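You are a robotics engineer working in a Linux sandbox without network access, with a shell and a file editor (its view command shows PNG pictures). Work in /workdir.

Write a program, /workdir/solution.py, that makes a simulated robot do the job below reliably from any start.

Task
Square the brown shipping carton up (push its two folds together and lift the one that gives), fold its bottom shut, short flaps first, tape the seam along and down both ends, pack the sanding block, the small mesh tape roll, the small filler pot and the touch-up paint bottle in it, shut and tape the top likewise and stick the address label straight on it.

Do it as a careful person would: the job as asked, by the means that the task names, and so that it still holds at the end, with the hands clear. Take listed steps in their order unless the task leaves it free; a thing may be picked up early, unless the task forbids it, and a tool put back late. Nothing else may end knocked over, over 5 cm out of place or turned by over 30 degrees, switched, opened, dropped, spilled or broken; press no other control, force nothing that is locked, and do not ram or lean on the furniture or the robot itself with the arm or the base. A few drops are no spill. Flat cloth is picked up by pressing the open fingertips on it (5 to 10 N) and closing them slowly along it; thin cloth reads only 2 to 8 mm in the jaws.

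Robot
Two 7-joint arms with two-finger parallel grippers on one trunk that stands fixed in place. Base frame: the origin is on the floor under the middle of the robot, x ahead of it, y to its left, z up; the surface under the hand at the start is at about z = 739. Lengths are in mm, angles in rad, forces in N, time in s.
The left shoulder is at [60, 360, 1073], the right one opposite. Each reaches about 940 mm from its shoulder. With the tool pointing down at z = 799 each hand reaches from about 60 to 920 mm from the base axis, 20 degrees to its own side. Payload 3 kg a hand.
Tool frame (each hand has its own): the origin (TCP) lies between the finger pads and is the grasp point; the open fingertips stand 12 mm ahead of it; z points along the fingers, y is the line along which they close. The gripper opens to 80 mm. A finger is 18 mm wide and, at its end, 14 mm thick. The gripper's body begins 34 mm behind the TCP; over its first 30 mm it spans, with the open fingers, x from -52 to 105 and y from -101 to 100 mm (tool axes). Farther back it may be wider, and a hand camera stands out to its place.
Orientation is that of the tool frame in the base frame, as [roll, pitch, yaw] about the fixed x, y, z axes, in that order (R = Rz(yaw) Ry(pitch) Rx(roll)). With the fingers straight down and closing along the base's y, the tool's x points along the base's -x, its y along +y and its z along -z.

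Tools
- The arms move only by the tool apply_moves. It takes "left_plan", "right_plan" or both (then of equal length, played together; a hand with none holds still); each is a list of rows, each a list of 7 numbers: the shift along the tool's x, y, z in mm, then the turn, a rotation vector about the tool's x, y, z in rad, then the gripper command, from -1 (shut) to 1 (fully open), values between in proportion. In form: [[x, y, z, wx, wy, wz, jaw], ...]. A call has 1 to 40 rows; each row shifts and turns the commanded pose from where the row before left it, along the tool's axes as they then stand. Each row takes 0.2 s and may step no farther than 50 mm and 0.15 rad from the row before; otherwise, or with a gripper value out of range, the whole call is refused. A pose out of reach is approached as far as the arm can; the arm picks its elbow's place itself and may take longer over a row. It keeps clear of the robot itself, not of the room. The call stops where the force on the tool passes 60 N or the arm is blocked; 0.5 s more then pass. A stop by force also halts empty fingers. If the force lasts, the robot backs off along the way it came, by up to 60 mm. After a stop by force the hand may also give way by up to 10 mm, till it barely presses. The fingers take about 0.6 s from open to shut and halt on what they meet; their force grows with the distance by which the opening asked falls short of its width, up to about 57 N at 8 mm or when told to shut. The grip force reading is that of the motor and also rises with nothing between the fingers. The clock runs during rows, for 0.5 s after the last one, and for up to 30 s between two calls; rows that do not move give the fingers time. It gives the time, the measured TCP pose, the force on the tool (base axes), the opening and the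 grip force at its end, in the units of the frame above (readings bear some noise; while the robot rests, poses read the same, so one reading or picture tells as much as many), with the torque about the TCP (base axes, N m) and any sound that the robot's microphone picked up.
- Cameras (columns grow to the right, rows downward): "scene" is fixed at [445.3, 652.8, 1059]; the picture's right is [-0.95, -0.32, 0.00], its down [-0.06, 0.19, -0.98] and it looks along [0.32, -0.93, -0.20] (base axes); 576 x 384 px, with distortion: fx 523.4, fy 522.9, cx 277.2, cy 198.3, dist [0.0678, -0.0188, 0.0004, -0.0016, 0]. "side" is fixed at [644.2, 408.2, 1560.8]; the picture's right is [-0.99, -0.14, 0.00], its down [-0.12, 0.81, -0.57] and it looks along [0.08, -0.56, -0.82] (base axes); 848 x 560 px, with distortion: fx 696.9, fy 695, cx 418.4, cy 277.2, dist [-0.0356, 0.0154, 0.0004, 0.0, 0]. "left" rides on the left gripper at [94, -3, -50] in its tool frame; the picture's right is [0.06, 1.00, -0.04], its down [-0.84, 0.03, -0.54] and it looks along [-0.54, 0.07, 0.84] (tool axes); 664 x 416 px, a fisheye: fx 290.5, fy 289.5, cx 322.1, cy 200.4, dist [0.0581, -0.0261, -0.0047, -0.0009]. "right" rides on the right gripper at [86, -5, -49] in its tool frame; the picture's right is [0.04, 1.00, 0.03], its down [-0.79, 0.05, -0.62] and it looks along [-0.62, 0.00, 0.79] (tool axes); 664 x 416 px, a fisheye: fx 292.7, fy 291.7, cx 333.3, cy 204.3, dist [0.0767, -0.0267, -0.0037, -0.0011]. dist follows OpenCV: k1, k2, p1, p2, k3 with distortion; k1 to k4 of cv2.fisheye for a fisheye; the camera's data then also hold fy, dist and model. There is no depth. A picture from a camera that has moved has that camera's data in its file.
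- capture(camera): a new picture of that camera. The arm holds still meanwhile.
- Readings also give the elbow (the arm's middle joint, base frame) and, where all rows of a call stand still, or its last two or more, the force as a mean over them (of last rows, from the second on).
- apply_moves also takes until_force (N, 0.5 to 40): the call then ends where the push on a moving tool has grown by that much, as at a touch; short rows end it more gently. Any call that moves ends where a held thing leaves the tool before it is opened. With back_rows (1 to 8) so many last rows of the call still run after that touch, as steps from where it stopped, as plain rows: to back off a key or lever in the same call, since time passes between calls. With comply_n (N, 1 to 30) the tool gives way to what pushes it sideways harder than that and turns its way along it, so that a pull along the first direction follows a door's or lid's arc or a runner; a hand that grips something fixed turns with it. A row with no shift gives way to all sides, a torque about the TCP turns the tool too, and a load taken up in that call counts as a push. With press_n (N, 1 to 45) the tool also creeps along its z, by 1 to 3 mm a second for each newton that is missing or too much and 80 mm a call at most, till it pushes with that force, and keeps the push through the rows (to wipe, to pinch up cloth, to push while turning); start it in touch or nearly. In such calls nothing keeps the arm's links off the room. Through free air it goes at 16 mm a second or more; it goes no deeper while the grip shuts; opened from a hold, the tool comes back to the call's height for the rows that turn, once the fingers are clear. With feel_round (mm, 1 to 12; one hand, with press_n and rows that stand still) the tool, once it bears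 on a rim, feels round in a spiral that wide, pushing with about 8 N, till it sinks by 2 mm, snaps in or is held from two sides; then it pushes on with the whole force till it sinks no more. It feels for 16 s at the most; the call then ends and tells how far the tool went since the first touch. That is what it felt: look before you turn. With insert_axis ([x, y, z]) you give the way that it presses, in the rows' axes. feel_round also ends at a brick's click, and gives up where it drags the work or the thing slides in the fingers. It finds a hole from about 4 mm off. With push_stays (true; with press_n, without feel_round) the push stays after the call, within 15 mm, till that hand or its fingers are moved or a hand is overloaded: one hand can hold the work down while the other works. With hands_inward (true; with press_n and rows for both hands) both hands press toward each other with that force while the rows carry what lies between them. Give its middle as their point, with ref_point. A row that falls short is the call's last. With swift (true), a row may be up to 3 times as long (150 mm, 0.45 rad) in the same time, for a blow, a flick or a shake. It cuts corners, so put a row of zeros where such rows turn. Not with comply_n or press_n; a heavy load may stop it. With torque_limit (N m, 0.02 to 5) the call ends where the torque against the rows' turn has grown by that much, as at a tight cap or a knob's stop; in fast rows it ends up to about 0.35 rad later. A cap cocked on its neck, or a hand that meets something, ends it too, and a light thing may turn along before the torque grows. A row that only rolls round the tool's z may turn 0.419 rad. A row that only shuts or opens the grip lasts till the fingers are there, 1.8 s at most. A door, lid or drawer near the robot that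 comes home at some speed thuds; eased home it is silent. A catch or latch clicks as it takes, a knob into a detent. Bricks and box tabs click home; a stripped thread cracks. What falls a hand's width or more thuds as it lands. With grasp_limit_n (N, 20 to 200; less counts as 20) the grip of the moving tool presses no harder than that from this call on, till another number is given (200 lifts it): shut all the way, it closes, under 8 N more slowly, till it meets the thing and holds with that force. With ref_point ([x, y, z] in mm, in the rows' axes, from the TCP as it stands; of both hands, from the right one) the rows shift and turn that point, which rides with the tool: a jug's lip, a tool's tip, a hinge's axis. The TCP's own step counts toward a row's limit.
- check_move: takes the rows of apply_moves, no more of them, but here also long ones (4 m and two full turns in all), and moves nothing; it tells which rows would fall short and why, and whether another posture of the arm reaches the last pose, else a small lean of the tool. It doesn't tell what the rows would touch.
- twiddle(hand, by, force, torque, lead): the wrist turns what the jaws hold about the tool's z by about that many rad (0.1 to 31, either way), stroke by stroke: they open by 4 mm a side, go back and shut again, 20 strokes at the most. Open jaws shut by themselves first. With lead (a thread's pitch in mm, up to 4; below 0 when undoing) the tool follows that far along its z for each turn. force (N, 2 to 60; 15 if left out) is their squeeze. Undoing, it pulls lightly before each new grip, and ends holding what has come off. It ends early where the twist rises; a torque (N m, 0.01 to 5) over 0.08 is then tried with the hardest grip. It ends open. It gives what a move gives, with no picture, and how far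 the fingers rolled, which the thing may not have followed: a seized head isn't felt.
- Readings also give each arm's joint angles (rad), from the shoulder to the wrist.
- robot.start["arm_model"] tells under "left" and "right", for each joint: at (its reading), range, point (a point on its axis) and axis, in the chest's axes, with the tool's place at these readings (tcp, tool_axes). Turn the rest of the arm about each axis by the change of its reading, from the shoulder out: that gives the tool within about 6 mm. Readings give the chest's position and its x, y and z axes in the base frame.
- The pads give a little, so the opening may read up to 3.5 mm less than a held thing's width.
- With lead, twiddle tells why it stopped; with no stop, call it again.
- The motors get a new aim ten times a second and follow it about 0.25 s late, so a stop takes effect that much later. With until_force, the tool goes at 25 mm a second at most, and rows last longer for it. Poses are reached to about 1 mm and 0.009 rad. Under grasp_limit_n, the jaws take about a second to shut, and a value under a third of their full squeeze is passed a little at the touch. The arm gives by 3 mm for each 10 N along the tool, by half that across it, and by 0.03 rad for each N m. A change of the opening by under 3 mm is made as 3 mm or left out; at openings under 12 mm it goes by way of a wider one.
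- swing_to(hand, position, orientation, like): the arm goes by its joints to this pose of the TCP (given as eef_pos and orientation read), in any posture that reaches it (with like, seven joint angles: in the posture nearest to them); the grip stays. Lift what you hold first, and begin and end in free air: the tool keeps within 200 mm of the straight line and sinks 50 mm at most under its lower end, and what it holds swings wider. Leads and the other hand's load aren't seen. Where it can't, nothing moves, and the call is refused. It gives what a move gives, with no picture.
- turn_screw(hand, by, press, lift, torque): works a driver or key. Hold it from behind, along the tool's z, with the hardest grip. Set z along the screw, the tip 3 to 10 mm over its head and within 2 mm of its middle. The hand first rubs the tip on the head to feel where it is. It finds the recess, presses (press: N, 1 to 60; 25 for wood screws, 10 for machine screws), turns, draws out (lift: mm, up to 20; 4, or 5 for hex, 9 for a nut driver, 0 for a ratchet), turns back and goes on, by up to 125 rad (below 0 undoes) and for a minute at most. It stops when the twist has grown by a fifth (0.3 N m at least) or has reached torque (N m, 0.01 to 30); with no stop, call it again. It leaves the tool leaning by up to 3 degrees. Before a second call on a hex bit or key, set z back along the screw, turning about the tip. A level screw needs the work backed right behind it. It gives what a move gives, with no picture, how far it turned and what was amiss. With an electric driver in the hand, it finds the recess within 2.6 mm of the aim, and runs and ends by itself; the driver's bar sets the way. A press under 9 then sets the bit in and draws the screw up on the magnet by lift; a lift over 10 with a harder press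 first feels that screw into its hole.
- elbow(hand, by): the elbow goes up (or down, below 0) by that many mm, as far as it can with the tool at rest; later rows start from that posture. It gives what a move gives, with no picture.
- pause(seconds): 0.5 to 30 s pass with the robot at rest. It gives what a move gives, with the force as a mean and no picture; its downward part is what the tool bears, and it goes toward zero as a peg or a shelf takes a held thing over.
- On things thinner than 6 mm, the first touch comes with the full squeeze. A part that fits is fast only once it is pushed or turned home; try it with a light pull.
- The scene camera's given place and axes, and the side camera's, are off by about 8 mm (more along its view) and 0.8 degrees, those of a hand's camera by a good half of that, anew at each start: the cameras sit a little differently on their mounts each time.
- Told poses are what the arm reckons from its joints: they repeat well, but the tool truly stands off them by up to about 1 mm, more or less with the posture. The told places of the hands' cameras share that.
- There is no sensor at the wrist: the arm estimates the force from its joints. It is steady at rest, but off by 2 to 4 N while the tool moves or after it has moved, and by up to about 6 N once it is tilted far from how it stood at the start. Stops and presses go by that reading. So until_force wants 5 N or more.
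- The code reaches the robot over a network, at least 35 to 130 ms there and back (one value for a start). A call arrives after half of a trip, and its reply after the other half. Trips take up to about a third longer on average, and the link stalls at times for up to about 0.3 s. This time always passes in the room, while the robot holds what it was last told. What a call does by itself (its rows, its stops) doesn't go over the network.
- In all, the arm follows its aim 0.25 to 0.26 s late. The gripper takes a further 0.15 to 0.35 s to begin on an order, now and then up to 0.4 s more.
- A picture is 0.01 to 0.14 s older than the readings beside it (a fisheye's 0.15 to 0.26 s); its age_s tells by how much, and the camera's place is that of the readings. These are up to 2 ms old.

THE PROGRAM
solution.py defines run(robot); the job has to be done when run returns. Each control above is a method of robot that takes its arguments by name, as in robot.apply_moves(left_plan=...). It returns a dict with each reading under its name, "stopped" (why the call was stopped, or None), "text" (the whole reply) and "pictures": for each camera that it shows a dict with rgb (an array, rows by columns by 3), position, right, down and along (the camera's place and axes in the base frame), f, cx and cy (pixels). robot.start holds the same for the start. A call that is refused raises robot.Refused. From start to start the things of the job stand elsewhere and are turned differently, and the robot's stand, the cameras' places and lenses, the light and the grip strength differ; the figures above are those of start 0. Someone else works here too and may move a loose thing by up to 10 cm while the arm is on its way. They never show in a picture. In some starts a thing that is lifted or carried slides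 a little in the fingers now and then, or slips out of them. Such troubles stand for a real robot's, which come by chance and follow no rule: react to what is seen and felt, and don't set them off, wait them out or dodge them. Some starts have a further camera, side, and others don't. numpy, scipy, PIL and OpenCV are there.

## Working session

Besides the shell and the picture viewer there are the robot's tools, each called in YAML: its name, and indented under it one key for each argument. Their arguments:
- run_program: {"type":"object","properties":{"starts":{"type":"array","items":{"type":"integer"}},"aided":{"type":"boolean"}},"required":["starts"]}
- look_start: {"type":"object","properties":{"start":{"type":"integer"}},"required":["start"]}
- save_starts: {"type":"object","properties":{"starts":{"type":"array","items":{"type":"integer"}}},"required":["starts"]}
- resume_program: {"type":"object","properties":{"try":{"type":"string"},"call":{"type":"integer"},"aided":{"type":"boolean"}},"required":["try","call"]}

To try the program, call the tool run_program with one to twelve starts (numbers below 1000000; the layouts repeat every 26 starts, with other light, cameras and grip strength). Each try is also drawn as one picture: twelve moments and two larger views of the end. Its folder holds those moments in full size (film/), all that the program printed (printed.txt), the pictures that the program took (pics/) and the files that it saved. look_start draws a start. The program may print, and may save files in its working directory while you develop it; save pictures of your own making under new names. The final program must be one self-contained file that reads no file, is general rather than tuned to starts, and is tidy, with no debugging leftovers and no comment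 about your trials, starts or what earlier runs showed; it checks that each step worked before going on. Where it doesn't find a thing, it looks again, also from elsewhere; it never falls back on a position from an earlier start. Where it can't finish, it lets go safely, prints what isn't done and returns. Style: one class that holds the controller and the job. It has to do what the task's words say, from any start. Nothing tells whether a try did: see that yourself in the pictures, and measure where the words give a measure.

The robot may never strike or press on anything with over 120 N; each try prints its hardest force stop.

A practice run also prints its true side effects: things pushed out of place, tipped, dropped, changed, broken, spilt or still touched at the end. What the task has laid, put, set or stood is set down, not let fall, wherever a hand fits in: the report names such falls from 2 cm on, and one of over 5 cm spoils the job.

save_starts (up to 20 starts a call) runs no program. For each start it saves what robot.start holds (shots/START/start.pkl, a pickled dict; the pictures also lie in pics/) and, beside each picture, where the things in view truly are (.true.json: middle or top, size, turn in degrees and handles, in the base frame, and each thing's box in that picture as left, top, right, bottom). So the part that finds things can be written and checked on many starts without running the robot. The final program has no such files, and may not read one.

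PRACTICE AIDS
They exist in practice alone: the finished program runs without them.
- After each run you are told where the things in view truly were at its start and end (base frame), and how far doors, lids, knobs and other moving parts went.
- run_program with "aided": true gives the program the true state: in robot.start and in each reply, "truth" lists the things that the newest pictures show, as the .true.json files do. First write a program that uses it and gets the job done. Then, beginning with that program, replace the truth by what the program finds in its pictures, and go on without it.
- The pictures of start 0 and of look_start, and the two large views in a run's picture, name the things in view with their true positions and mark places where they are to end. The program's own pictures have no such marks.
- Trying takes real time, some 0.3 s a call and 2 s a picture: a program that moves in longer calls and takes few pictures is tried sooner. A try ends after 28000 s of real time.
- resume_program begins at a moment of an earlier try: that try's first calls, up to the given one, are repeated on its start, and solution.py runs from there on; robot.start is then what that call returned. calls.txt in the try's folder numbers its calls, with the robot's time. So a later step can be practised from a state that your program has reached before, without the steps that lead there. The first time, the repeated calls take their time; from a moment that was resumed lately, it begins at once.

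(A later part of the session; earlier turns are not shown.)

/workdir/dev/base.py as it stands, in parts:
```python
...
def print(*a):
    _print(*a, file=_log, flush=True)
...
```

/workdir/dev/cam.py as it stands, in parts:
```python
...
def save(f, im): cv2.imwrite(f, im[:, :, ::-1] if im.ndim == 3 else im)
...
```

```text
truly, at the start (base frame, mm): brown shipping carton middle [705.0, -73.0, 735.0], turned -106.0 degrees; sanding block middle [775.0, 178.0, 751.0], turned 25.0 degrees; brown shipping carton inside top [662.0, -61.0, 822.0], turned -106.0 degrees; small mesh tape roll middle [689.0, 154.0, 762.0], turned 74.0 degrees; small filler pot middle [708.0, 302.0, 765.0], turned 78.0 degrees; touch-up paint bottle middle [796.0, 314.0, 769.0], turned 76.0 degrees; address label middle [890.0, -291.0, 808.0], turned -89.0 degrees; brown shipping carton back bottom flap middle [567.0, -210.0, 745.0], turned to 0.0 degrees (shut 90.0, open 0.0); brown shipping carton right bottom flap middle [561.0, -245.0, 738.0], turned to -0.0 degrees (shut 90.0, open 0.0); brown shipping carton back wall middle [657.0, -236.0, 745.0], turned to 178.0 degrees (shut 90.0, open 0.0); brown shipping carton right wall middle [647.0, -270.0, 738.0], turned to 2.0 degrees (shut 90.0, open 0.0); touch-up goods board middle [742.0, 237.0, 739.0], turned 4.0 degrees; brown shipping carton front bottom flap middle [615.0, -47.0, 735.0], turned to 0.0 degrees (shut 90.0, open 0.0); brown shipping carton left bottom flap middle [629.0, -14.0, 742.0], turned to 0.0 degrees (shut 90.0, open 0.0); brown shipping carton back top flap middle [747.0, -263.0, 745.0], turned to 0.0 degrees (shut 90.0, open 0.0); brown shipping carton right top flap middle [734.0, -295.0, 738.0], turned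 to -0.0 degrees (shut 90.0, open 0.0)
truly, at the end (base frame, mm): brown shipping carton middle [660.0, -37.0, 786.0], turned -10.0 degrees; sanding block middle [648.0, -88.0, 805.0], turned 169.0 degrees; brown shipping carton inside top [645.0, -122.0, 741.0], turned -10.0 degrees; small mesh tape roll middle [580.0, -145.0, 763.0], turned 36.0 degrees; small filler pot middle [652.0, -89.0, 763.0], turned -141.0 degrees; touch-up paint bottle middle [664.0, -158.0, 769.0], turned 38.0 degrees; address label middle [644.0, -168.0, 838.0], turned -101.0 degrees; brown shipping carton back top flap middle [641.0, -166.0, 836.0], turned to 90.2 degrees (shut 90.0, open 0.0); brown shipping carton left top flap middle [570.0, -108.0, 832.0], turned to 90.0 degrees (shut 90.0, open 0.0); brown shipping carton front top flap middle [653.0, -79.0, 836.0], turned to 90.2 degrees (shut 90.0, open 0.0); brown shipping carton back wall middle [633.0, -208.0, 786.0], turned to 91.4 degrees (shut 90.0, open 0.0); brown shipping carton left wall middle [527.0, -101.0, 786.0], turned to 88.6 degrees (shut 90.0, open 0.0); brown shipping carton left bottom flap middle [570.0, -108.0, 739.0], turned to 89.7 degrees (shut 90.0, open 0.0); brown shipping carton back bottom flap middle [641.0, -166.0, 735.0], turned to 90.0 degrees (shut 90.0, open 0.0); brown shipping carton front bottom flap middle [653.0, -79.0, 735.0], turned to 90.0 degrees (shut 90.0, open 0.0); touch-up goods board middle [742.0, 237.0, 739.0], turned 4.0 degrees
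truly, parts that move: brown shipping carton back bottom flap turns from 90 (shut) to 0 (open) degrees: 0 at the start, -0.2 to 90.3 on the way, 90 at the end; brown shipping carton right bottom flap turns from 90 (shut) to 0 (open) degrees: -0 at the start, -0 to 92.2 on the way, 89.7 at the end; brown shipping carton back wall turns from 90 (shut) to 0 (open) degrees: 178 at the start, 89.8 to 178 on the way, 91.4 at the end; brown shipping carton right wall turns from 90 (shut) to 0 (open) degrees: 2 at the start, 2 to 90.2 on the way, 88.6 at the end; brown shipping carton front bottom flap turns from 90 (shut) to 0 (open) degrees: 0 at the start, -4.2 to 90.3 on the way, 90 at the end; brown shipping carton left bottom flap turns from 90 (shut) to 0 (open) degrees: 0 at the start, 0 to 97.8 on the way, 89.7 at the end; brown shipping carton back top flap turns from 90 (shut) to 0 (open) degrees: 0 at the start, 0 to 90.3 on the way, 90.2 at the end; brown shipping carton right top flap turns from 90 (shut) to 0 (open) degrees: -0 at the start, -0 to 90.2 on the way, 90 at the end
The label sits 4 mm from the middle of the flap, turned by 0.8 degrees.
The carton is packed, taped and labelled.

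start 7806: the program ran to its end; ended at 762 s after 577 calls; force stops 0; side effects: none; picture: runs/112_start7806/film.png
truly, at the start (base frame, mm): brown shipping carton middle [676.0, -104.0, 739.0], turned -101.0 degrees; sanding block middle [842.0, 218.0, 756.0], turned 83.0 degrees; brown shipping carton inside top [632.0, -95.0, 826.0], turned -101.0 degrees; small mesh tape roll middle [678.0, 199.0, 768.0], turned -121.0 degrees; small filler pot middle [697.0, 124.0, 771.0], turned 7.0 degrees; touch-up paint bottle middle [853.0, 130.0, 772.0], turned 34.0 degrees; address label middle [888.0, -326.0, 812.0], turned -108.0 degrees; brown shipping carton back bottom flap middle [552.0, -253.0, 749.0], turned to 0.0 degrees (shut 90.0, open 0.0); brown shipping carton right bottom flap middle [550.0, -288.0, 742.0], turned to -0.0 degrees (shut 90.0, open 0.0); brown shipping carton back wall middle [644.0, -271.0, 749.0], turned to 178.0 degrees (shut 90.0, open 0.0); touch-up goods board middle [777.0, 174.0, 743.0], turned 101.0 degrees; brown shipping carton back top flap middle [737.0, -288.0, 749.0], turned to 0.0 degrees (shut 90.0, open 0.0); brown shipping carton front bottom flap middle [584.0, -86.0, 739.0], turned to 0.0 degrees (shut 90.0, open 0.0); brown shipping carton left bottom flap middle [594.0, -52.0, 746.0], turned to 0.0 degrees (shut 90.0, open 0.0); brown shipping carton left wall middle [683.0, -69.0, 746.0], turned to 2.0 degrees (shut 90.0, open 0.0); brown shipping carton front top flap middle [768.0, -121.0, 739.0], turned to 0.0 degrees (shut 90.0, open 0.0)
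truly, at the end (base frame, mm): brown shipping carton middle [655.0, -37.0, 790.0], turned -10.0 degrees; sanding block middle [647.0, -88.0, 811.0], turned 170.0 degrees; brown shipping carton inside top [640.0, -122.0, 745.0], turned -10.0 degrees; small mesh tape roll middle [580.0, -145.0, 769.0], turned -162.0 degrees; small filler pot middle [647.0, -87.0, 769.0], turned 148.0 degrees; touch-up paint bottle middle [662.0, -150.0, 772.0], turned -21.0 degrees; address label middle [642.0, -169.0, 842.0], turned -100.0 degrees; brown shipping carton back top flap middle [636.0, -166.0, 840.0], turned to 90.2 degrees (shut 90.0, open 0.0); brown shipping carton left top flap middle [565.0, -108.0, 836.0], turned to 90.0 degrees (shut 90.0, open 0.0); brown shipping carton front top flap middle [647.0, -79.0, 840.0], turned to 90.2 degrees (shut 90.0, open 0.0); brown shipping carton back wall middle [629.0, -208.0, 790.0], turned to 91.4 degrees (shut 90.0, open 0.0); brown shipping carton left wall middle [522.0, -102.0, 790.0], turned to 88.6 degrees (shut 90.0, open 0.0); brown shipping carton back bottom flap middle [636.0, -166.0, 739.0], turned to 90.0 degrees (shut 90.0, open 0.0); brown shipping carton left bottom flap middle [565.0, -108.0, 743.0], turned to 89.7 degrees (shut 90.0, open 0.0); brown shipping carton front bottom flap middle [647.0, -79.0, 739.0], turned to 90.0 degrees (shut 90.0, open 0.0); touch-up goods board middle [777.0, 174.0, 743.0], turned 101.0 degrees
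truly, parts that move: brown shipping carton back bottom flap turns from 90 (shut) to 0 (open) degrees: 0 at the start, -0.1 to 90.3 on the way, 90 at the end; brown shipping carton right bottom flap turns from 90 (shut) to 0 (open) degrees: -0 at the start, -0 to 92.4 on the way, 89.7 at the end; brown shipping carton back wall turns from 90 (shut) to 0 (open) degrees: 178 at the start, 89.2 to 178 on the way, 91.4 at the end; brown shipping carton back top flap turns from 90 (shut) to 0 (open) degrees: 0 at the start, 0 to 90.3 on the way, 90.2 at the end; brown shipping carton front bottom flap turns from 90 (shut) to 0 (open) degrees: 0 at the start, -3.9 to 90.3 on the way, 90 at the end; brown shipping carton left bottom flap turns from 90 (shut) to 0 (open) degrees: 0 at the start, 0 to 95 on the way, 89.7 at the end; brown shipping carton left wall turns from 90 (shut) to 0 (open) degrees: 2 at the start, 2 to 90.8 on the way, 88.6 at the end; brown shipping carton front top flap turns from 90 (shut) to 0 (open) degrees: 0 at the start, -0.6 to 90.3 on the way, 90.2 at the end
The label sits 5 mm from the middle of the flap, turned by 0.2 degrees.
The carton is packed, taped and labelled.

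start 7808: the program ran to its end; ended at 791 s after 641 calls; force stops 0; side effects: none; picture: runs/112_start7808/film.png
truly, at the start (base frame, mm): brown shipping carton middle [670.0, -77.0, 737.0], turned -107.0 degrees; sanding block middle [687.0, 216.0, 754.0], turned 61.0 degrees; brown shipping carton inside top [628.0, -63.0, 824.0], turned -107.0 degrees; small mesh tape roll middle [688.0, 297.0, 765.0], turned -178.0 degrees; small filler pot middle [836.0, 300.0, 767.0], turned -134.0 degrees; touch-up paint bottle middle [812.0, 216.0, 775.0], turned 78.0 degrees; address label middle [884.0, -266.0, 810.0], turned -86.0 degrees; brown shipping carton back wall middle [620.0, -239.0, 747.0], turned to 178.0 degrees (shut 90.0, open 0.0); brown shipping carton back top flap middle [710.0, -267.0, 747.0], turned to 0.0 degrees (shut 90.0, open 0.0); brown shipping carton back bottom flap middle [530.0, -211.0, 747.0], turned to 0.0 degrees (shut 90.0, open 0.0); brown shipping carton right bottom flap middle [524.0, -246.0, 740.0], turned to -0.0 degrees (shut 90.0, open 0.0); brown shipping carton left wall middle [681.0, -43.0, 744.0], turned to 2.0 degrees (shut 90.0, open 0.0); brown shipping carton front top flap middle [760.0, -104.0, 737.0], turned to 0.0 degrees (shut 90.0, open 0.0); brown shipping carton front bottom flap middle [581.0, -49.0, 737.0], turned to 0.0 degrees (shut 90.0, open 0.0); brown shipping carton left top flap middle [767.0, -70.0, 744.0], turned to 0.0 degrees (shut 90.0, open 0.0); brown shipping carton left bottom flap middle [595.0, -17.0, 744.0], turned to 0.0 degrees (shut 90.0, open 0.0)
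truly, at the end (base frame, mm): brown shipping carton middle [663.0, -34.0, 788.0], turned -11.0 degrees; sanding block middle [655.0, -85.0, 809.0], turned 169.0 degrees; brown shipping carton inside top [647.0, -119.0, 743.0], turned -11.0 degrees; small mesh tape roll middle [584.0, -144.0, 766.0], turned 144.0 degrees; small filler pot middle [653.0, -86.0, 764.0], turned 7.0 degrees; touch-up paint bottle middle [667.0, -157.0, 774.0], turned 40.0 degrees; address label middle [644.0, -162.0, 840.0], turned -102.0 degrees; brown shipping carton back top flap middle [645.0, -163.0, 838.0], turned to 90.2 degrees (shut 90.0, open 0.0); brown shipping carton left top flap middle [573.0, -104.0, 834.0], turned to 90.0 degrees (shut 90.0, open 0.0); brown shipping carton front top flap middle [655.0, -77.0, 838.0], turned to 90.2 degrees (shut 90.0, open 0.0); brown shipping carton back wall middle [637.0, -206.0, 788.0], turned to 92.3 degrees (shut 90.0, open 0.0); brown shipping carton left wall middle [530.0, -97.0, 788.0], turned to 87.7 degrees (shut 90.0, open 0.0); brown shipping carton left bottom flap middle [573.0, -104.0, 741.0], turned to 89.7 degrees (shut 90.0, open 0.0); brown shipping carton back bottom flap middle [645.0, -163.0, 737.0], turned to 90.0 degrees (shut 90.0, open 0.0); brown shipping carton right wall middle [770.0, -143.0, 788.0], turned to 87.7 degrees (shut 90.0, open 0.0); brown shipping carton front bottom flap middle [655.0, -77.0, 737.0], turned to 90.0 degrees (shut 90.0, open 0.0)
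truly, parts that move: brown shipping carton back wall turns from 90 (shut) to 0 (open) degrees: 178 at the start, 89.6 to 178 on the way, 92.3 at the end; brown shipping carton back top flap turns from 90 (shut) to 0 (open) degrees: 0 at the start, 0 to 90.3 on the way, 90.2 at the end; brown shipping carton back bottom flap turns from 90 (shut) to 0 (open) degrees: 0 at the start, -0.2 to 90.3 on the way, 90 at the end; brown shipping carton right bottom flap turns from 90 (shut) to 0 (open) degrees: -0 at the start, -0 to 92.7 on the way, 89.7 at the end; brown shipping carton left wall turns from 90 (shut) to 0 (open) degrees: 2 at the start, 2 to 90.4 on the way, 87.7 at the end; brown shipping carton front top flap turns from 90 (shut) to 0 (open) degrees: 0 at the start, -0.4 to 90.3 on the way, 90.2 at the end; brown shipping carton front bottom flap turns from 90 (shut) to 0 (open) degrees: 0 at the start, -4.1 to 90.4 on the way, 90 at the end; brown shipping carton left top flap turns from 90 (shut) to 0 (open) degrees: 0 at the start, 0 to 90.3 on the way, 90 at the end
The label sits 2 mm from the middle of the flap, turned by 0.7 degrees.
The carton is packed, taped and labelled.

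start 7810: the program ran to its end; ended at 781 s after 638 calls; force stops 0; side effects: none; picture: runs/112_start7810/film.png
truly, at the start (base frame, mm): brown shipping carton middle [698.0, -13.0, 739.0], turned -99.0 degrees; sanding block middle [876.0, 197.0, 756.0], turned -180.0 degrees; brown shipping carton inside top [654.0, -6.0, 826.0], turned -99.0 degrees; small mesh tape roll middle [777.0, 316.0, 768.0], turned 161.0 degrees; small filler pot middle [857.0, 317.0, 771.0], turned -115.0 degrees; touch-up paint bottle middle [772.0, 220.0, 775.0], turned -41.0 degrees; address label middle [937.0, -215.0, 813.0], turned -90.0 degrees; brown shipping carton back bottom flap middle [577.0, -165.0, 749.0], turned to 0.0 degrees (shut 90.0, open 0.0); brown shipping carton right bottom flap middle [575.0, -201.0, 742.0], turned to -0.0 degrees (shut 90.0, open 0.0); brown shipping carton back wall middle [670.0, -181.0, 749.0], turned to 178.0 degrees (shut 90.0, open 0.0); brown shipping carton back top flap middle [762.0, -196.0, 749.0], turned to 0.0 degrees (shut 90.0, open 0.0); brown shipping carton front bottom flap middle [605.0, 2.0, 739.0], turned to 0.0 degrees (shut 90.0, open 0.0); brown shipping carton left bottom flap middle [615.0, 36.0, 746.0], turned to 0.0 degrees (shut 90.0, open 0.0); red tape gun middle [724.0, -390.0, 766.0], turned 13.0 degrees; brown shipping carton left wall middle [704.0, 21.0, 746.0], turned to 2.0 degrees (shut 90.0, open 0.0); brown shipping carton front top flap middle [790.0, -29.0, 739.0], turned to 0.0 degrees (shut 90.0, open 0.0)
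truly, at the end (base frame, mm): brown shipping carton middle [670.0, 28.0, 790.0], turned -11.0 degrees; sanding block middle [661.0, -24.0, 812.0], turned -10.0 degrees; brown shipping carton inside top [654.0, -58.0, 745.0], turned -11.0 degrees; small mesh tape roll middle [593.0, -82.0, 769.0], turned 110.0 degrees; small filler pot middle [660.0, -27.0, 768.0], turned 26.0 degrees; touch-up paint bottle middle [676.0, -96.0, 775.0], turned -80.0 degrees; address label middle [651.0, -103.0, 842.0], turned -101.0 degrees; brown shipping carton back top flap middle [653.0, -102.0, 840.0], turned to 90.2 degrees (shut 90.0, open 0.0); brown shipping carton left top flap middle [580.0, -42.0, 837.0], turned to 89.9 degrees (shut 90.0, open 0.0); brown shipping carton front top flap middle [662.0, -15.0, 840.0], turned to 90.2 degrees (shut 90.0, open 0.0); brown shipping carton back wall middle [645.0, -144.0, 790.0], turned to 92.3 degrees (shut 90.0, open 0.0); brown shipping carton left wall middle [538.0, -36.0, 790.0], turned to 87.7 degrees (shut 90.0, open 0.0); brown shipping carton left bottom flap middle [580.0, -42.0, 743.0], turned to 89.7 degrees (shut 90.0, open 0.0); brown shipping carton back bottom flap middle [653.0, -102.0, 739.0], turned to 90.0 degrees (shut 90.0, open 0.0); brown shipping carton front bottom flap middle [662.0, -15.0, 739.0], turned to 90.0 degrees (shut 90.0, open 0.0); red tape gun middle [723.0, -390.0, 766.0], turned 14.0 degrees
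truly, parts that move: brown shipping carton back bottom flap turns from 90 (shut) to 0 (open) degrees: 0 at the start, 0 to 90.3 on the way, 90 at the end; brown shipping carton right bottom flap turns from 90 (shut) to 0 (open) degrees: -0 at the start, -0 to 91.2 on the way, 89.7 at the end; brown shipping carton back wall turns from 90 (shut) to 0 (open) degrees: 178 at the start, 88.9 to 178 on the way, 92.3 at the end; brown shipping carton back top flap turns from 90 (shut) to 0 (open) degrees: 0 at the start, 0 to 90.3 on the way, 90.2 at the end; brown shipping carton front bottom flap turns from 90 (shut) to 0 (open) degrees: 0 at the start, -4 to 90.3 on the way, 90 at the end; brown shipping carton left bottom flap turns from 90 (shut) to 0 (open) degrees: 0 at the start, 0 to 95.8 on the way, 89.7 at the end; brown shipping carton left wall turns from 90 (shut) to 0 (open) degrees: 2 at the start, 2 to 91.1 on the way, 87.7 at the end; brown shipping carton front top flap turns from 90 (shut) to 0 (open) degrees: 0 at the start, -0.1 to 90.3 on the way, 90.2 at the end
Trying again: stopped in row 4 (left hand): the held thing left the tool; the commanded pose is now the measured one.
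The label sits 1 mm from the middle of the flap, turned by 0.4 degrees.
The carton is packed, taped and labelled.

start 7812: the program ran to its end; ended at 828 s after 632 calls; force stops 0; side effects: none; picture: runs/112_start7812/film.png
truly, at the start (base frame, mm): brown shipping carton middle [686.0, 55.0, 745.0], turned -87.0 degrees; sanding block middle [857.0, 401.0, 762.0], turned 63.0 degrees; brown shipping carton inside top [642.0, 53.0, 832.0], turned -87.0 degrees; small mesh tape roll middle [887.0, 317.0, 772.0], turned 113.0 degrees; small filler pot middle [729.0, 311.0, 774.0], turned 29.0 degrees; touch-up paint bottle middle [705.0, 420.0, 779.0], turned -174.0 degrees; address label middle [929.0, -190.0, 818.0], turned -92.0 degrees; brown shipping carton back wall middle [695.0, -115.0, 755.0], turned to 178.0 degrees (shut 90.0, open 0.0); brown shipping carton back bottom flap middle [601.0, -119.0, 755.0], turned to 0.0 degrees (shut 90.0, open 0.0); brown shipping carton right wall middle [697.0, -150.0, 748.0], turned to 2.0 degrees (shut 90.0, open 0.0); brown shipping carton right bottom flap middle [607.0, -154.0, 748.0], turned to -0.0 degrees (shut 90.0, open 0.0); brown shipping carton back top flap middle [789.0, -110.0, 755.0], turned to 0.0 degrees (shut 90.0, open 0.0); brown shipping carton right top flap middle [787.0, -145.0, 748.0], turned to -0.0 degrees (shut 90.0, open 0.0); brown shipping carton front bottom flap middle [593.0, 50.0, 745.0], turned to 0.0 degrees (shut 90.0, open 0.0); red tape gun middle [773.0, -398.0, 772.0], turned 40.0 degrees; brown shipping carton left wall middle [685.0, 90.0, 752.0], turned to 2.0 degrees (shut 90.0, open 0.0)
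truly, at the end (base frame, mm): brown shipping carton middle [679.0, 54.0, 796.0], turned -11.0 degrees; sanding block middle [672.0, 3.0, 808.0], turned 169.0 degrees; brown shipping carton inside top [662.0, -31.0, 751.0], turned -11.0 degrees; small mesh tape roll middle [600.0, -55.0, 773.0], turned 34.0 degrees; small filler pot middle [667.0, 4.0, 771.0], turned 168.0 degrees; touch-up paint bottle middle [683.0, -69.0, 779.0], turned 146.0 degrees; address label middle [659.0, -76.0, 848.0], turned -102.0 degrees; brown shipping carton back top flap middle [659.0, -75.0, 846.0], turned to 90.2 degrees (shut 90.0, open 0.0); brown shipping carton left top flap middle [588.0, -15.0, 842.0], turned to 89.9 degrees (shut 90.0, open 0.0); brown shipping carton front top flap middle [670.0, 12.0, 846.0], turned to 90.2 degrees (shut 90.0, open 0.0); brown shipping carton back wall middle [651.0, -117.0, 796.0], turned to 92.3 degrees (shut 90.0, open 0.0); brown shipping carton left wall middle [545.0, -8.0, 796.0], turned to 87.7 degrees (shut 90.0, open 0.0); brown shipping carton left bottom flap middle [588.0, -15.0, 749.0], turned to 89.7 degrees (shut 90.0, open 0.0); brown shipping carton back bottom flap middle [659.0, -75.0, 745.0], turned to 90.0 degrees (shut 90.0, open 0.0); brown shipping carton right wall middle [784.0, -56.0, 796.0], turned to 87.7 degrees (shut 90.0, open 0.0); brown shipping carton front bottom flap middle [670.0, 12.0, 745.0], turned to 90.0 degrees (shut 90.0, open 0.0)
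truly, parts that move: brown shipping carton back wall turns from 90 (shut) to 0 (open) degrees: 178 at the start, 90.4 to 178 on the way, 92.3 at the end; brown shipping carton back bottom flap turns from 90 (shut) to 0 (open) degrees: 0 at the start, -0.1 to 90.3 on the way, 90 at the end; brown shipping carton right wall turns from 90 (shut) to 0 (open) degrees: 2 at the start, 2 to 89.6 on the way, 87.7 at the end; brown shipping carton right bottom flap turns from 90 (shut) to 0 (open) degrees: -0 at the start, -0 to 92.1 on the way, 89.7 at the end; brown shipping carton back top flap turns from 90 (shut) to 0 (open) degrees: 0 at the start, -0.3 to 90.3 on the way, 90.2 at the end; brown shipping carton right top flap turns from 90 (shut) to 0 (open) degrees: -0 at the start, -0 to 92 on the way, 90 at the end; brown shipping carton front bottom flap turns from 90 (shut) to 0 (open) degrees: 0 at the start, -4.2 to 90.3 on the way, 90 at the end; brown shipping carton left wall turns from 90 (shut) to 0 (open) degrees: 2 at the start, 2 to 89.6 on the way, 87.7 at the end
Trying again: the flat carton is not where it was.
The label sits 1 mm from the middle of the flap, turned by 0.5 degrees.
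The carton is packed, taped and labelled.

start 7813: the program ran to its end; ended at 994 s after 759 calls; force stops 0; side effects: none; picture: runs/112_start7813/film.png
truly, at the start (base frame, mm): brown shipping carton middle [703.0, -83.0, 740.0], turned -79.0 degrees; sanding block middle [781.0, 278.0, 758.0], turned 83.0 degrees; brown shipping carton inside top [659.0, -91.0, 827.0], turned -79.0 degrees; small mesh tape roll middle [796.0, 169.0, 767.0], turned -168.0 degrees; small filler pot middle [611.0, 196.0, 769.0], turned -165.0 degrees; touch-up paint bottle middle [645.0, 255.0, 774.0], turned 85.0 degrees; address label middle [934.0, -241.0, 814.0], turned -89.0 degrees; brown shipping carton front bottom flap middle [611.0, -101.0, 740.0], turned to 0.0 degrees (shut 90.0, open 0.0); brown shipping carton back bottom flap middle [644.0, -267.0, 750.0], turned to 0.0 degrees (shut 90.0, open 0.0); brown shipping carton left bottom flap middle [608.0, -65.0, 747.0], turned to 0.0 degrees (shut 90.0, open 0.0); brown shipping carton right bottom flap middle [654.0, -301.0, 743.0], turned to -0.0 degrees (shut 90.0, open 0.0); brown shipping carton back wall middle [736.0, -249.0, 750.0], turned to 178.0 degrees (shut 90.0, open 0.0); brown shipping carton left wall middle [696.0, -48.0, 747.0], turned to 2.0 degrees (shut 90.0, open 0.0); brown shipping carton right wall middle [742.0, -284.0, 743.0], turned to 2.0 degrees (shut 90.0, open 0.0); brown shipping carton front top flap middle [795.0, -65.0, 740.0], turned to 0.0 degrees (shut 90.0, open 0.0); brown shipping carton back top flap middle [828.0, -232.0, 750.0], turned to 0.0 degrees (shut 90.0, open 0.0)
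truly, at the end (base frame, mm): brown shipping carton middle [668.0, -1.0, 791.0], turned -12.0 degrees; sanding block middle [661.0, -52.0, 810.0], turned 168.0 degrees; brown shipping carton inside top [651.0, -86.0, 746.0], turned -12.0 degrees; small mesh tape roll middle [589.0, -107.0, 768.0], turned 154.0 degrees; small filler pot middle [660.0, -52.0, 767.0], turned -25.0 degrees; touch-up paint bottle middle [672.0, -123.0, 774.0], turned 66.0 degrees; address label middle [646.0, -130.0, 843.0], turned -102.0 degrees; brown shipping carton back top flap middle [648.0, -130.0, 841.0], turned to 90.2 degrees (shut 90.0, open 0.0); brown shipping carton left top flap middle [577.0, -69.0, 838.0], turned to 90.0 degrees (shut 90.0, open 0.0); brown shipping carton front top flap middle [660.0, -43.0, 841.0], turned to 90.2 degrees (shut 90.0, open 0.0); brown shipping carton back wall middle [639.0, -172.0, 791.0], turned to 92.3 degrees (shut 90.0, open 0.0); brown shipping carton left wall middle [535.0, -62.0, 791.0], turned to 87.7 degrees (shut 90.0, open 0.0); brown shipping carton left bottom flap middle [577.0, -69.0, 744.0], turned to 89.7 degrees (shut 90.0, open 0.0); brown shipping carton back bottom flap middle [648.0, -130.0, 740.0], turned to 90.0 degrees (shut 90.0, open 0.0); brown shipping carton right wall middle [773.0, -112.0, 791.0], turned to 87.7 degrees (shut 90.0, open 0.0); brown shipping carton front bottom flap middle [660.0, -43.0, 740.0], turned to 90.0 degrees (shut 90.0, open 0.0)
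truly, parts that move: brown shipping carton front bottom flap turns from 90 (shut) to 0 (open) degrees: 0 at the start, -3.8 to 90.3 on the way, 90 at the end; brown shipping carton back bottom flap turns from 90 (shut) to 0 (open) degrees: 0 at the start, -0.1 to 90.3 on the way, 90 at the end; brown shipping carton left bottom flap turns from 90 (shut) to 0 (open) degrees: 0 at the start, 0 to 101.2 on the way, 89.7 at the end; brown shipping carton right bottom flap turns from 90 (shut) to 0 (open) degrees: -0 at the start, -0 to 91.8 on the way, 89.7 at the end; brown shipping carton back wall turns from 90 (shut) to 0 (open) degrees: 178 at the start, 90.3 to 178 on the way, 92.3 at the end; brown shipping carton left wall turns from 90 (shut) to 0 (open) degrees: 2 at the start, 2 to 89.7 on the way, 87.7 at the end; brown shipping carton right wall turns from 90 (shut) to 0 (open) degrees: 2 at the start, 2 to 89.7 on the way, 87.7 at the end; brown shipping carton front top flap turns from 90 (shut) to 0 (open) degrees: 0 at the start, -0.7 to 90.3 on the way, 90.2 at the end
Trying again: something is in the way beside the folds.
The label sits 1 mm from the middle of the flap, turned by 0.2 degrees.
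The carton is packed, taped and labelled.

start 7815: the program ran to its end; ended at 751 s after 578 calls; force stops 0; side effects: none; picture: runs/112_start7815/film.png
truly, at the start (base frame, mm): brown shipping carton middle [713.0, -132.0, 734.0], turned -88.0 degrees; sanding block middle [763.0, 139.0, 752.0], turned -161.0 degrees; brown shipping carton inside top [668.0, -133.0, 820.0], turned -88.0 degrees; small mesh tape roll middle [662.0, 103.0, 761.0], turned -168.0 degrees; small filler pot middle [672.0, 234.0, 763.0], turned -132.0 degrees; touch-up paint bottle middle [737.0, 251.0, 769.0], turned -47.0 degrees; address label middle [948.0, -317.0, 807.0], turned -85.0 degrees; brown shipping carton back bottom flap middle [624.0, -304.0, 744.0], turned to 0.0 degrees (shut 90.0, open 0.0); touch-up goods board middle [710.0, 172.0, 738.0], turned 3.0 degrees; brown shipping carton right bottom flap middle [629.0, -339.0, 737.0], turned to -0.0 degrees (shut 90.0, open 0.0); brown shipping carton front bottom flap middle [619.0, -135.0, 734.0], turned to 0.0 degrees (shut 90.0, open 0.0); brown shipping carton back wall middle [718.0, -301.0, 744.0], turned to 178.0 degrees (shut 90.0, open 0.0); brown shipping carton left bottom flap middle [622.0, -99.0, 741.0], turned to 0.0 degrees (shut 90.0, open 0.0); brown shipping carton right wall middle [719.0, -337.0, 737.0], turned to 2.0 degrees (shut 90.0, open 0.0); brown shipping carton left wall middle [712.0, -97.0, 741.0], turned to 2.0 degrees (shut 90.0, open 0.0); brown shipping carton back top flap middle [812.0, -299.0, 744.0], turned to 0.0 degrees (shut 90.0, open 0.0)
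truly, at the end (base frame, mm): brown shipping carton middle [664.0, -29.0, 784.0], turned -12.0 degrees; sanding block middle [653.0, -79.0, 804.0], turned -12.0 degrees; brown shipping carton inside top [646.0, -114.0, 740.0], turned -12.0 degrees; small mesh tape roll middle [581.0, -134.0, 762.0], turned 153.0 degrees; small filler pot middle [654.0, -82.0, 760.0], turned 9.0 degrees; touch-up paint bottle middle [667.0, -150.0, 769.0], turned -127.0 degrees; address label middle [637.0, -159.0, 837.0], turned -103.0 degrees; brown shipping carton back top flap middle [643.0, -158.0, 835.0], turned to 90.2 degrees (shut 90.0, open 0.0); brown shipping carton left top flap middle [572.0, -97.0, 831.0], turned to 90.0 degrees (shut 90.0, open 0.0); brown shipping carton front top flap middle [655.0, -72.0, 835.0], turned to 90.2 degrees (shut 90.0, open 0.0); brown shipping carton right top flap middle [726.0, -133.0, 831.0], turned to 90.0 degrees (shut 90.0, open 0.0); brown shipping carton back wall middle [634.0, -201.0, 784.0], turned to 92.3 degrees (shut 90.0, open 0.0); brown shipping carton left wall middle [530.0, -90.0, 784.0], turned to 87.7 degrees (shut 90.0, open 0.0); brown shipping carton left bottom flap middle [572.0, -97.0, 737.0], turned to 89.7 degrees (shut 90.0, open 0.0); brown shipping carton back bottom flap middle [643.0, -158.0, 734.0], turned to 90.0 degrees (shut 90.0, open 0.0); brown shipping carton right wall middle [768.0, -140.0, 784.0], turned to 87.7 degrees (shut 90.0, open 0.0)
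truly, parts that move: brown shipping carton back bottom flap turns from 90 (shut) to 0 (open) degrees: 0 at the start, -0.1 to 90.3 on the way, 90 at the end; brown shipping carton right bottom flap turns from 90 (shut) to 0 (open) degrees: -0 at the start, -0 to 92.6 on the way, 89.7 at the end; brown shipping carton front bottom flap turns from 90 (shut) to 0 (open) degrees: 0 at the start, -3.9 to 90.3 on the way, 90 at the end; brown shipping carton back wall turns from 90 (shut) to 0 (open) degrees: 178 at the start, 90.2 to 178 on the way, 92.3 at the end; brown shipping carton left bottom flap turns from 90 (shut) to 0 (open) degrees: 0 at the start, 0 to 95.9 on the way, 89.7 at the end; brown shipping carton right wall turns from 90 (shut) to 0 (open) degrees: 2 at the start, 2 to 89.8 on the way, 87.7 at the end; brown shipping carton left wall turns from 90 (shut) to 0 (open) degrees: 2 at the start, 2 to 89.8 on the way, 87.7 at the end; brown shipping carton back top flap turns from 90 (shut) to 0 (open) degrees: 0 at the start, 0 to 90.3 on the way, 90.2 at the end
The label sits 5 mm from the middle of the flap, turned by 1.1 degrees.
The carton is packed, taped and labelled.
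```

```bash
cd /workdir && cmp solution.py dev/job_112.py && echo same && wc -l solution.py && cat dev/verify.py && python3 dev/verify.py '112_*' && python3 -c "
from PIL import Image
im=Image.open('/tmp/m.png');print(im.size)"
```

```text
same
1166 solution.py
"""verify.py RUNGLOB -> /tmp/m.png: per try the tape inspections (bottom, top) and the last picture."""
import sys, glob, os, re
import numpy as np, cv2
rows = []
for d in sorted(glob.glob('/workdir/runs/' + sys.argv[1])):
    pics = sorted(os.path.basename(p) for p in glob.glob(d + '/pics/*.png') if not os.path.basename(p).startswith('000'))
    pics.sort(key=lambda p: int(p.split('_')[0]))
    n = [int(p.split('_')[0]) for p in pics]
    found = []
    for i in range(2, len(pics) - 1):
        if 'left' in pics[i] and 'right' in pics[i + 1] and n[i + 1] == n[i] + 1 and 'right' in pics[i - 1] and 'right' in pics[i - 2] and n[i] - n[i - 1] > 30 and n[i - 1] - n[i - 2] < 5:
            found.append(i)
    print(os.path.basename(d), [pics[i] for i in found])
    mid = next((i for i in range(len(pics) - 2) if all('left' in p for p in pics[i:i + 3]) and found and i > found[0]), len(pics))
    use = [i for i in found if i < mid][-1:] + [i for i in found if i > mid][-1:]
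    tiles = []
    for i in use:
        a = cv2.imread(f'{d}/pics/{pics[i]}')[70:350, 0:230]
        b = cv2.imread(f'{d}/pics/{pics[i + 1]}')[136:416, 200:480]
        tiles += [a, b]
    while len(tiles) < 4:
        tiles += [np.zeros((280, 230, 3), np.uint8), np.zeros((280, 280, 3), np.uint8)]
    tiles.append(cv2.resize(cv2.imread(f'{d}/pics/{pics[-1]}')[0:360, 200:600], (311, 280)))
    row = np.hstack(tiles).copy()
    cv2.putText(row, os.path.basename(d), (4, 14), 0, .5, (0, 255, 255), 1)
    rows.append(row)
cv2.imwrite('/tmp/m.png', np.vstack(rows))
112_start7800 ['304_left.png', '627_left.png']
112_start7801 ['239_left.png', '564_left.png']
112_start7804 ['239_left.png', '564_left.png']
112_start7805 ['238_left.png', '563_left.png']
112_start7806 ['236_left.png', '562_left.png']
112_start7808 ['302_left.png', '624_left.png']
112_start7810 ['239_left.png', '608_left.png']
112_start7812 ['277_left.png', '600_left.png']
112_start7813 ['408_left.png', '726_left.png']
112_start7815 ['234_left.png', '560_left.png']
112_start7823 ['276_left.png', '644_left.png']
112_start7825 ['238_left.png', '624_left.png']
(1331, 3360)
```

```bash
cd /workdir && python3 -c "
from PIL import Image
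im=Image.open('/tmp/m.png')
for k in range(3):
    im.crop((0,k*1120,1331,(k+1)*1120)).save(f'/tmp/m{k}.png')"
```

```text
(no output)
```

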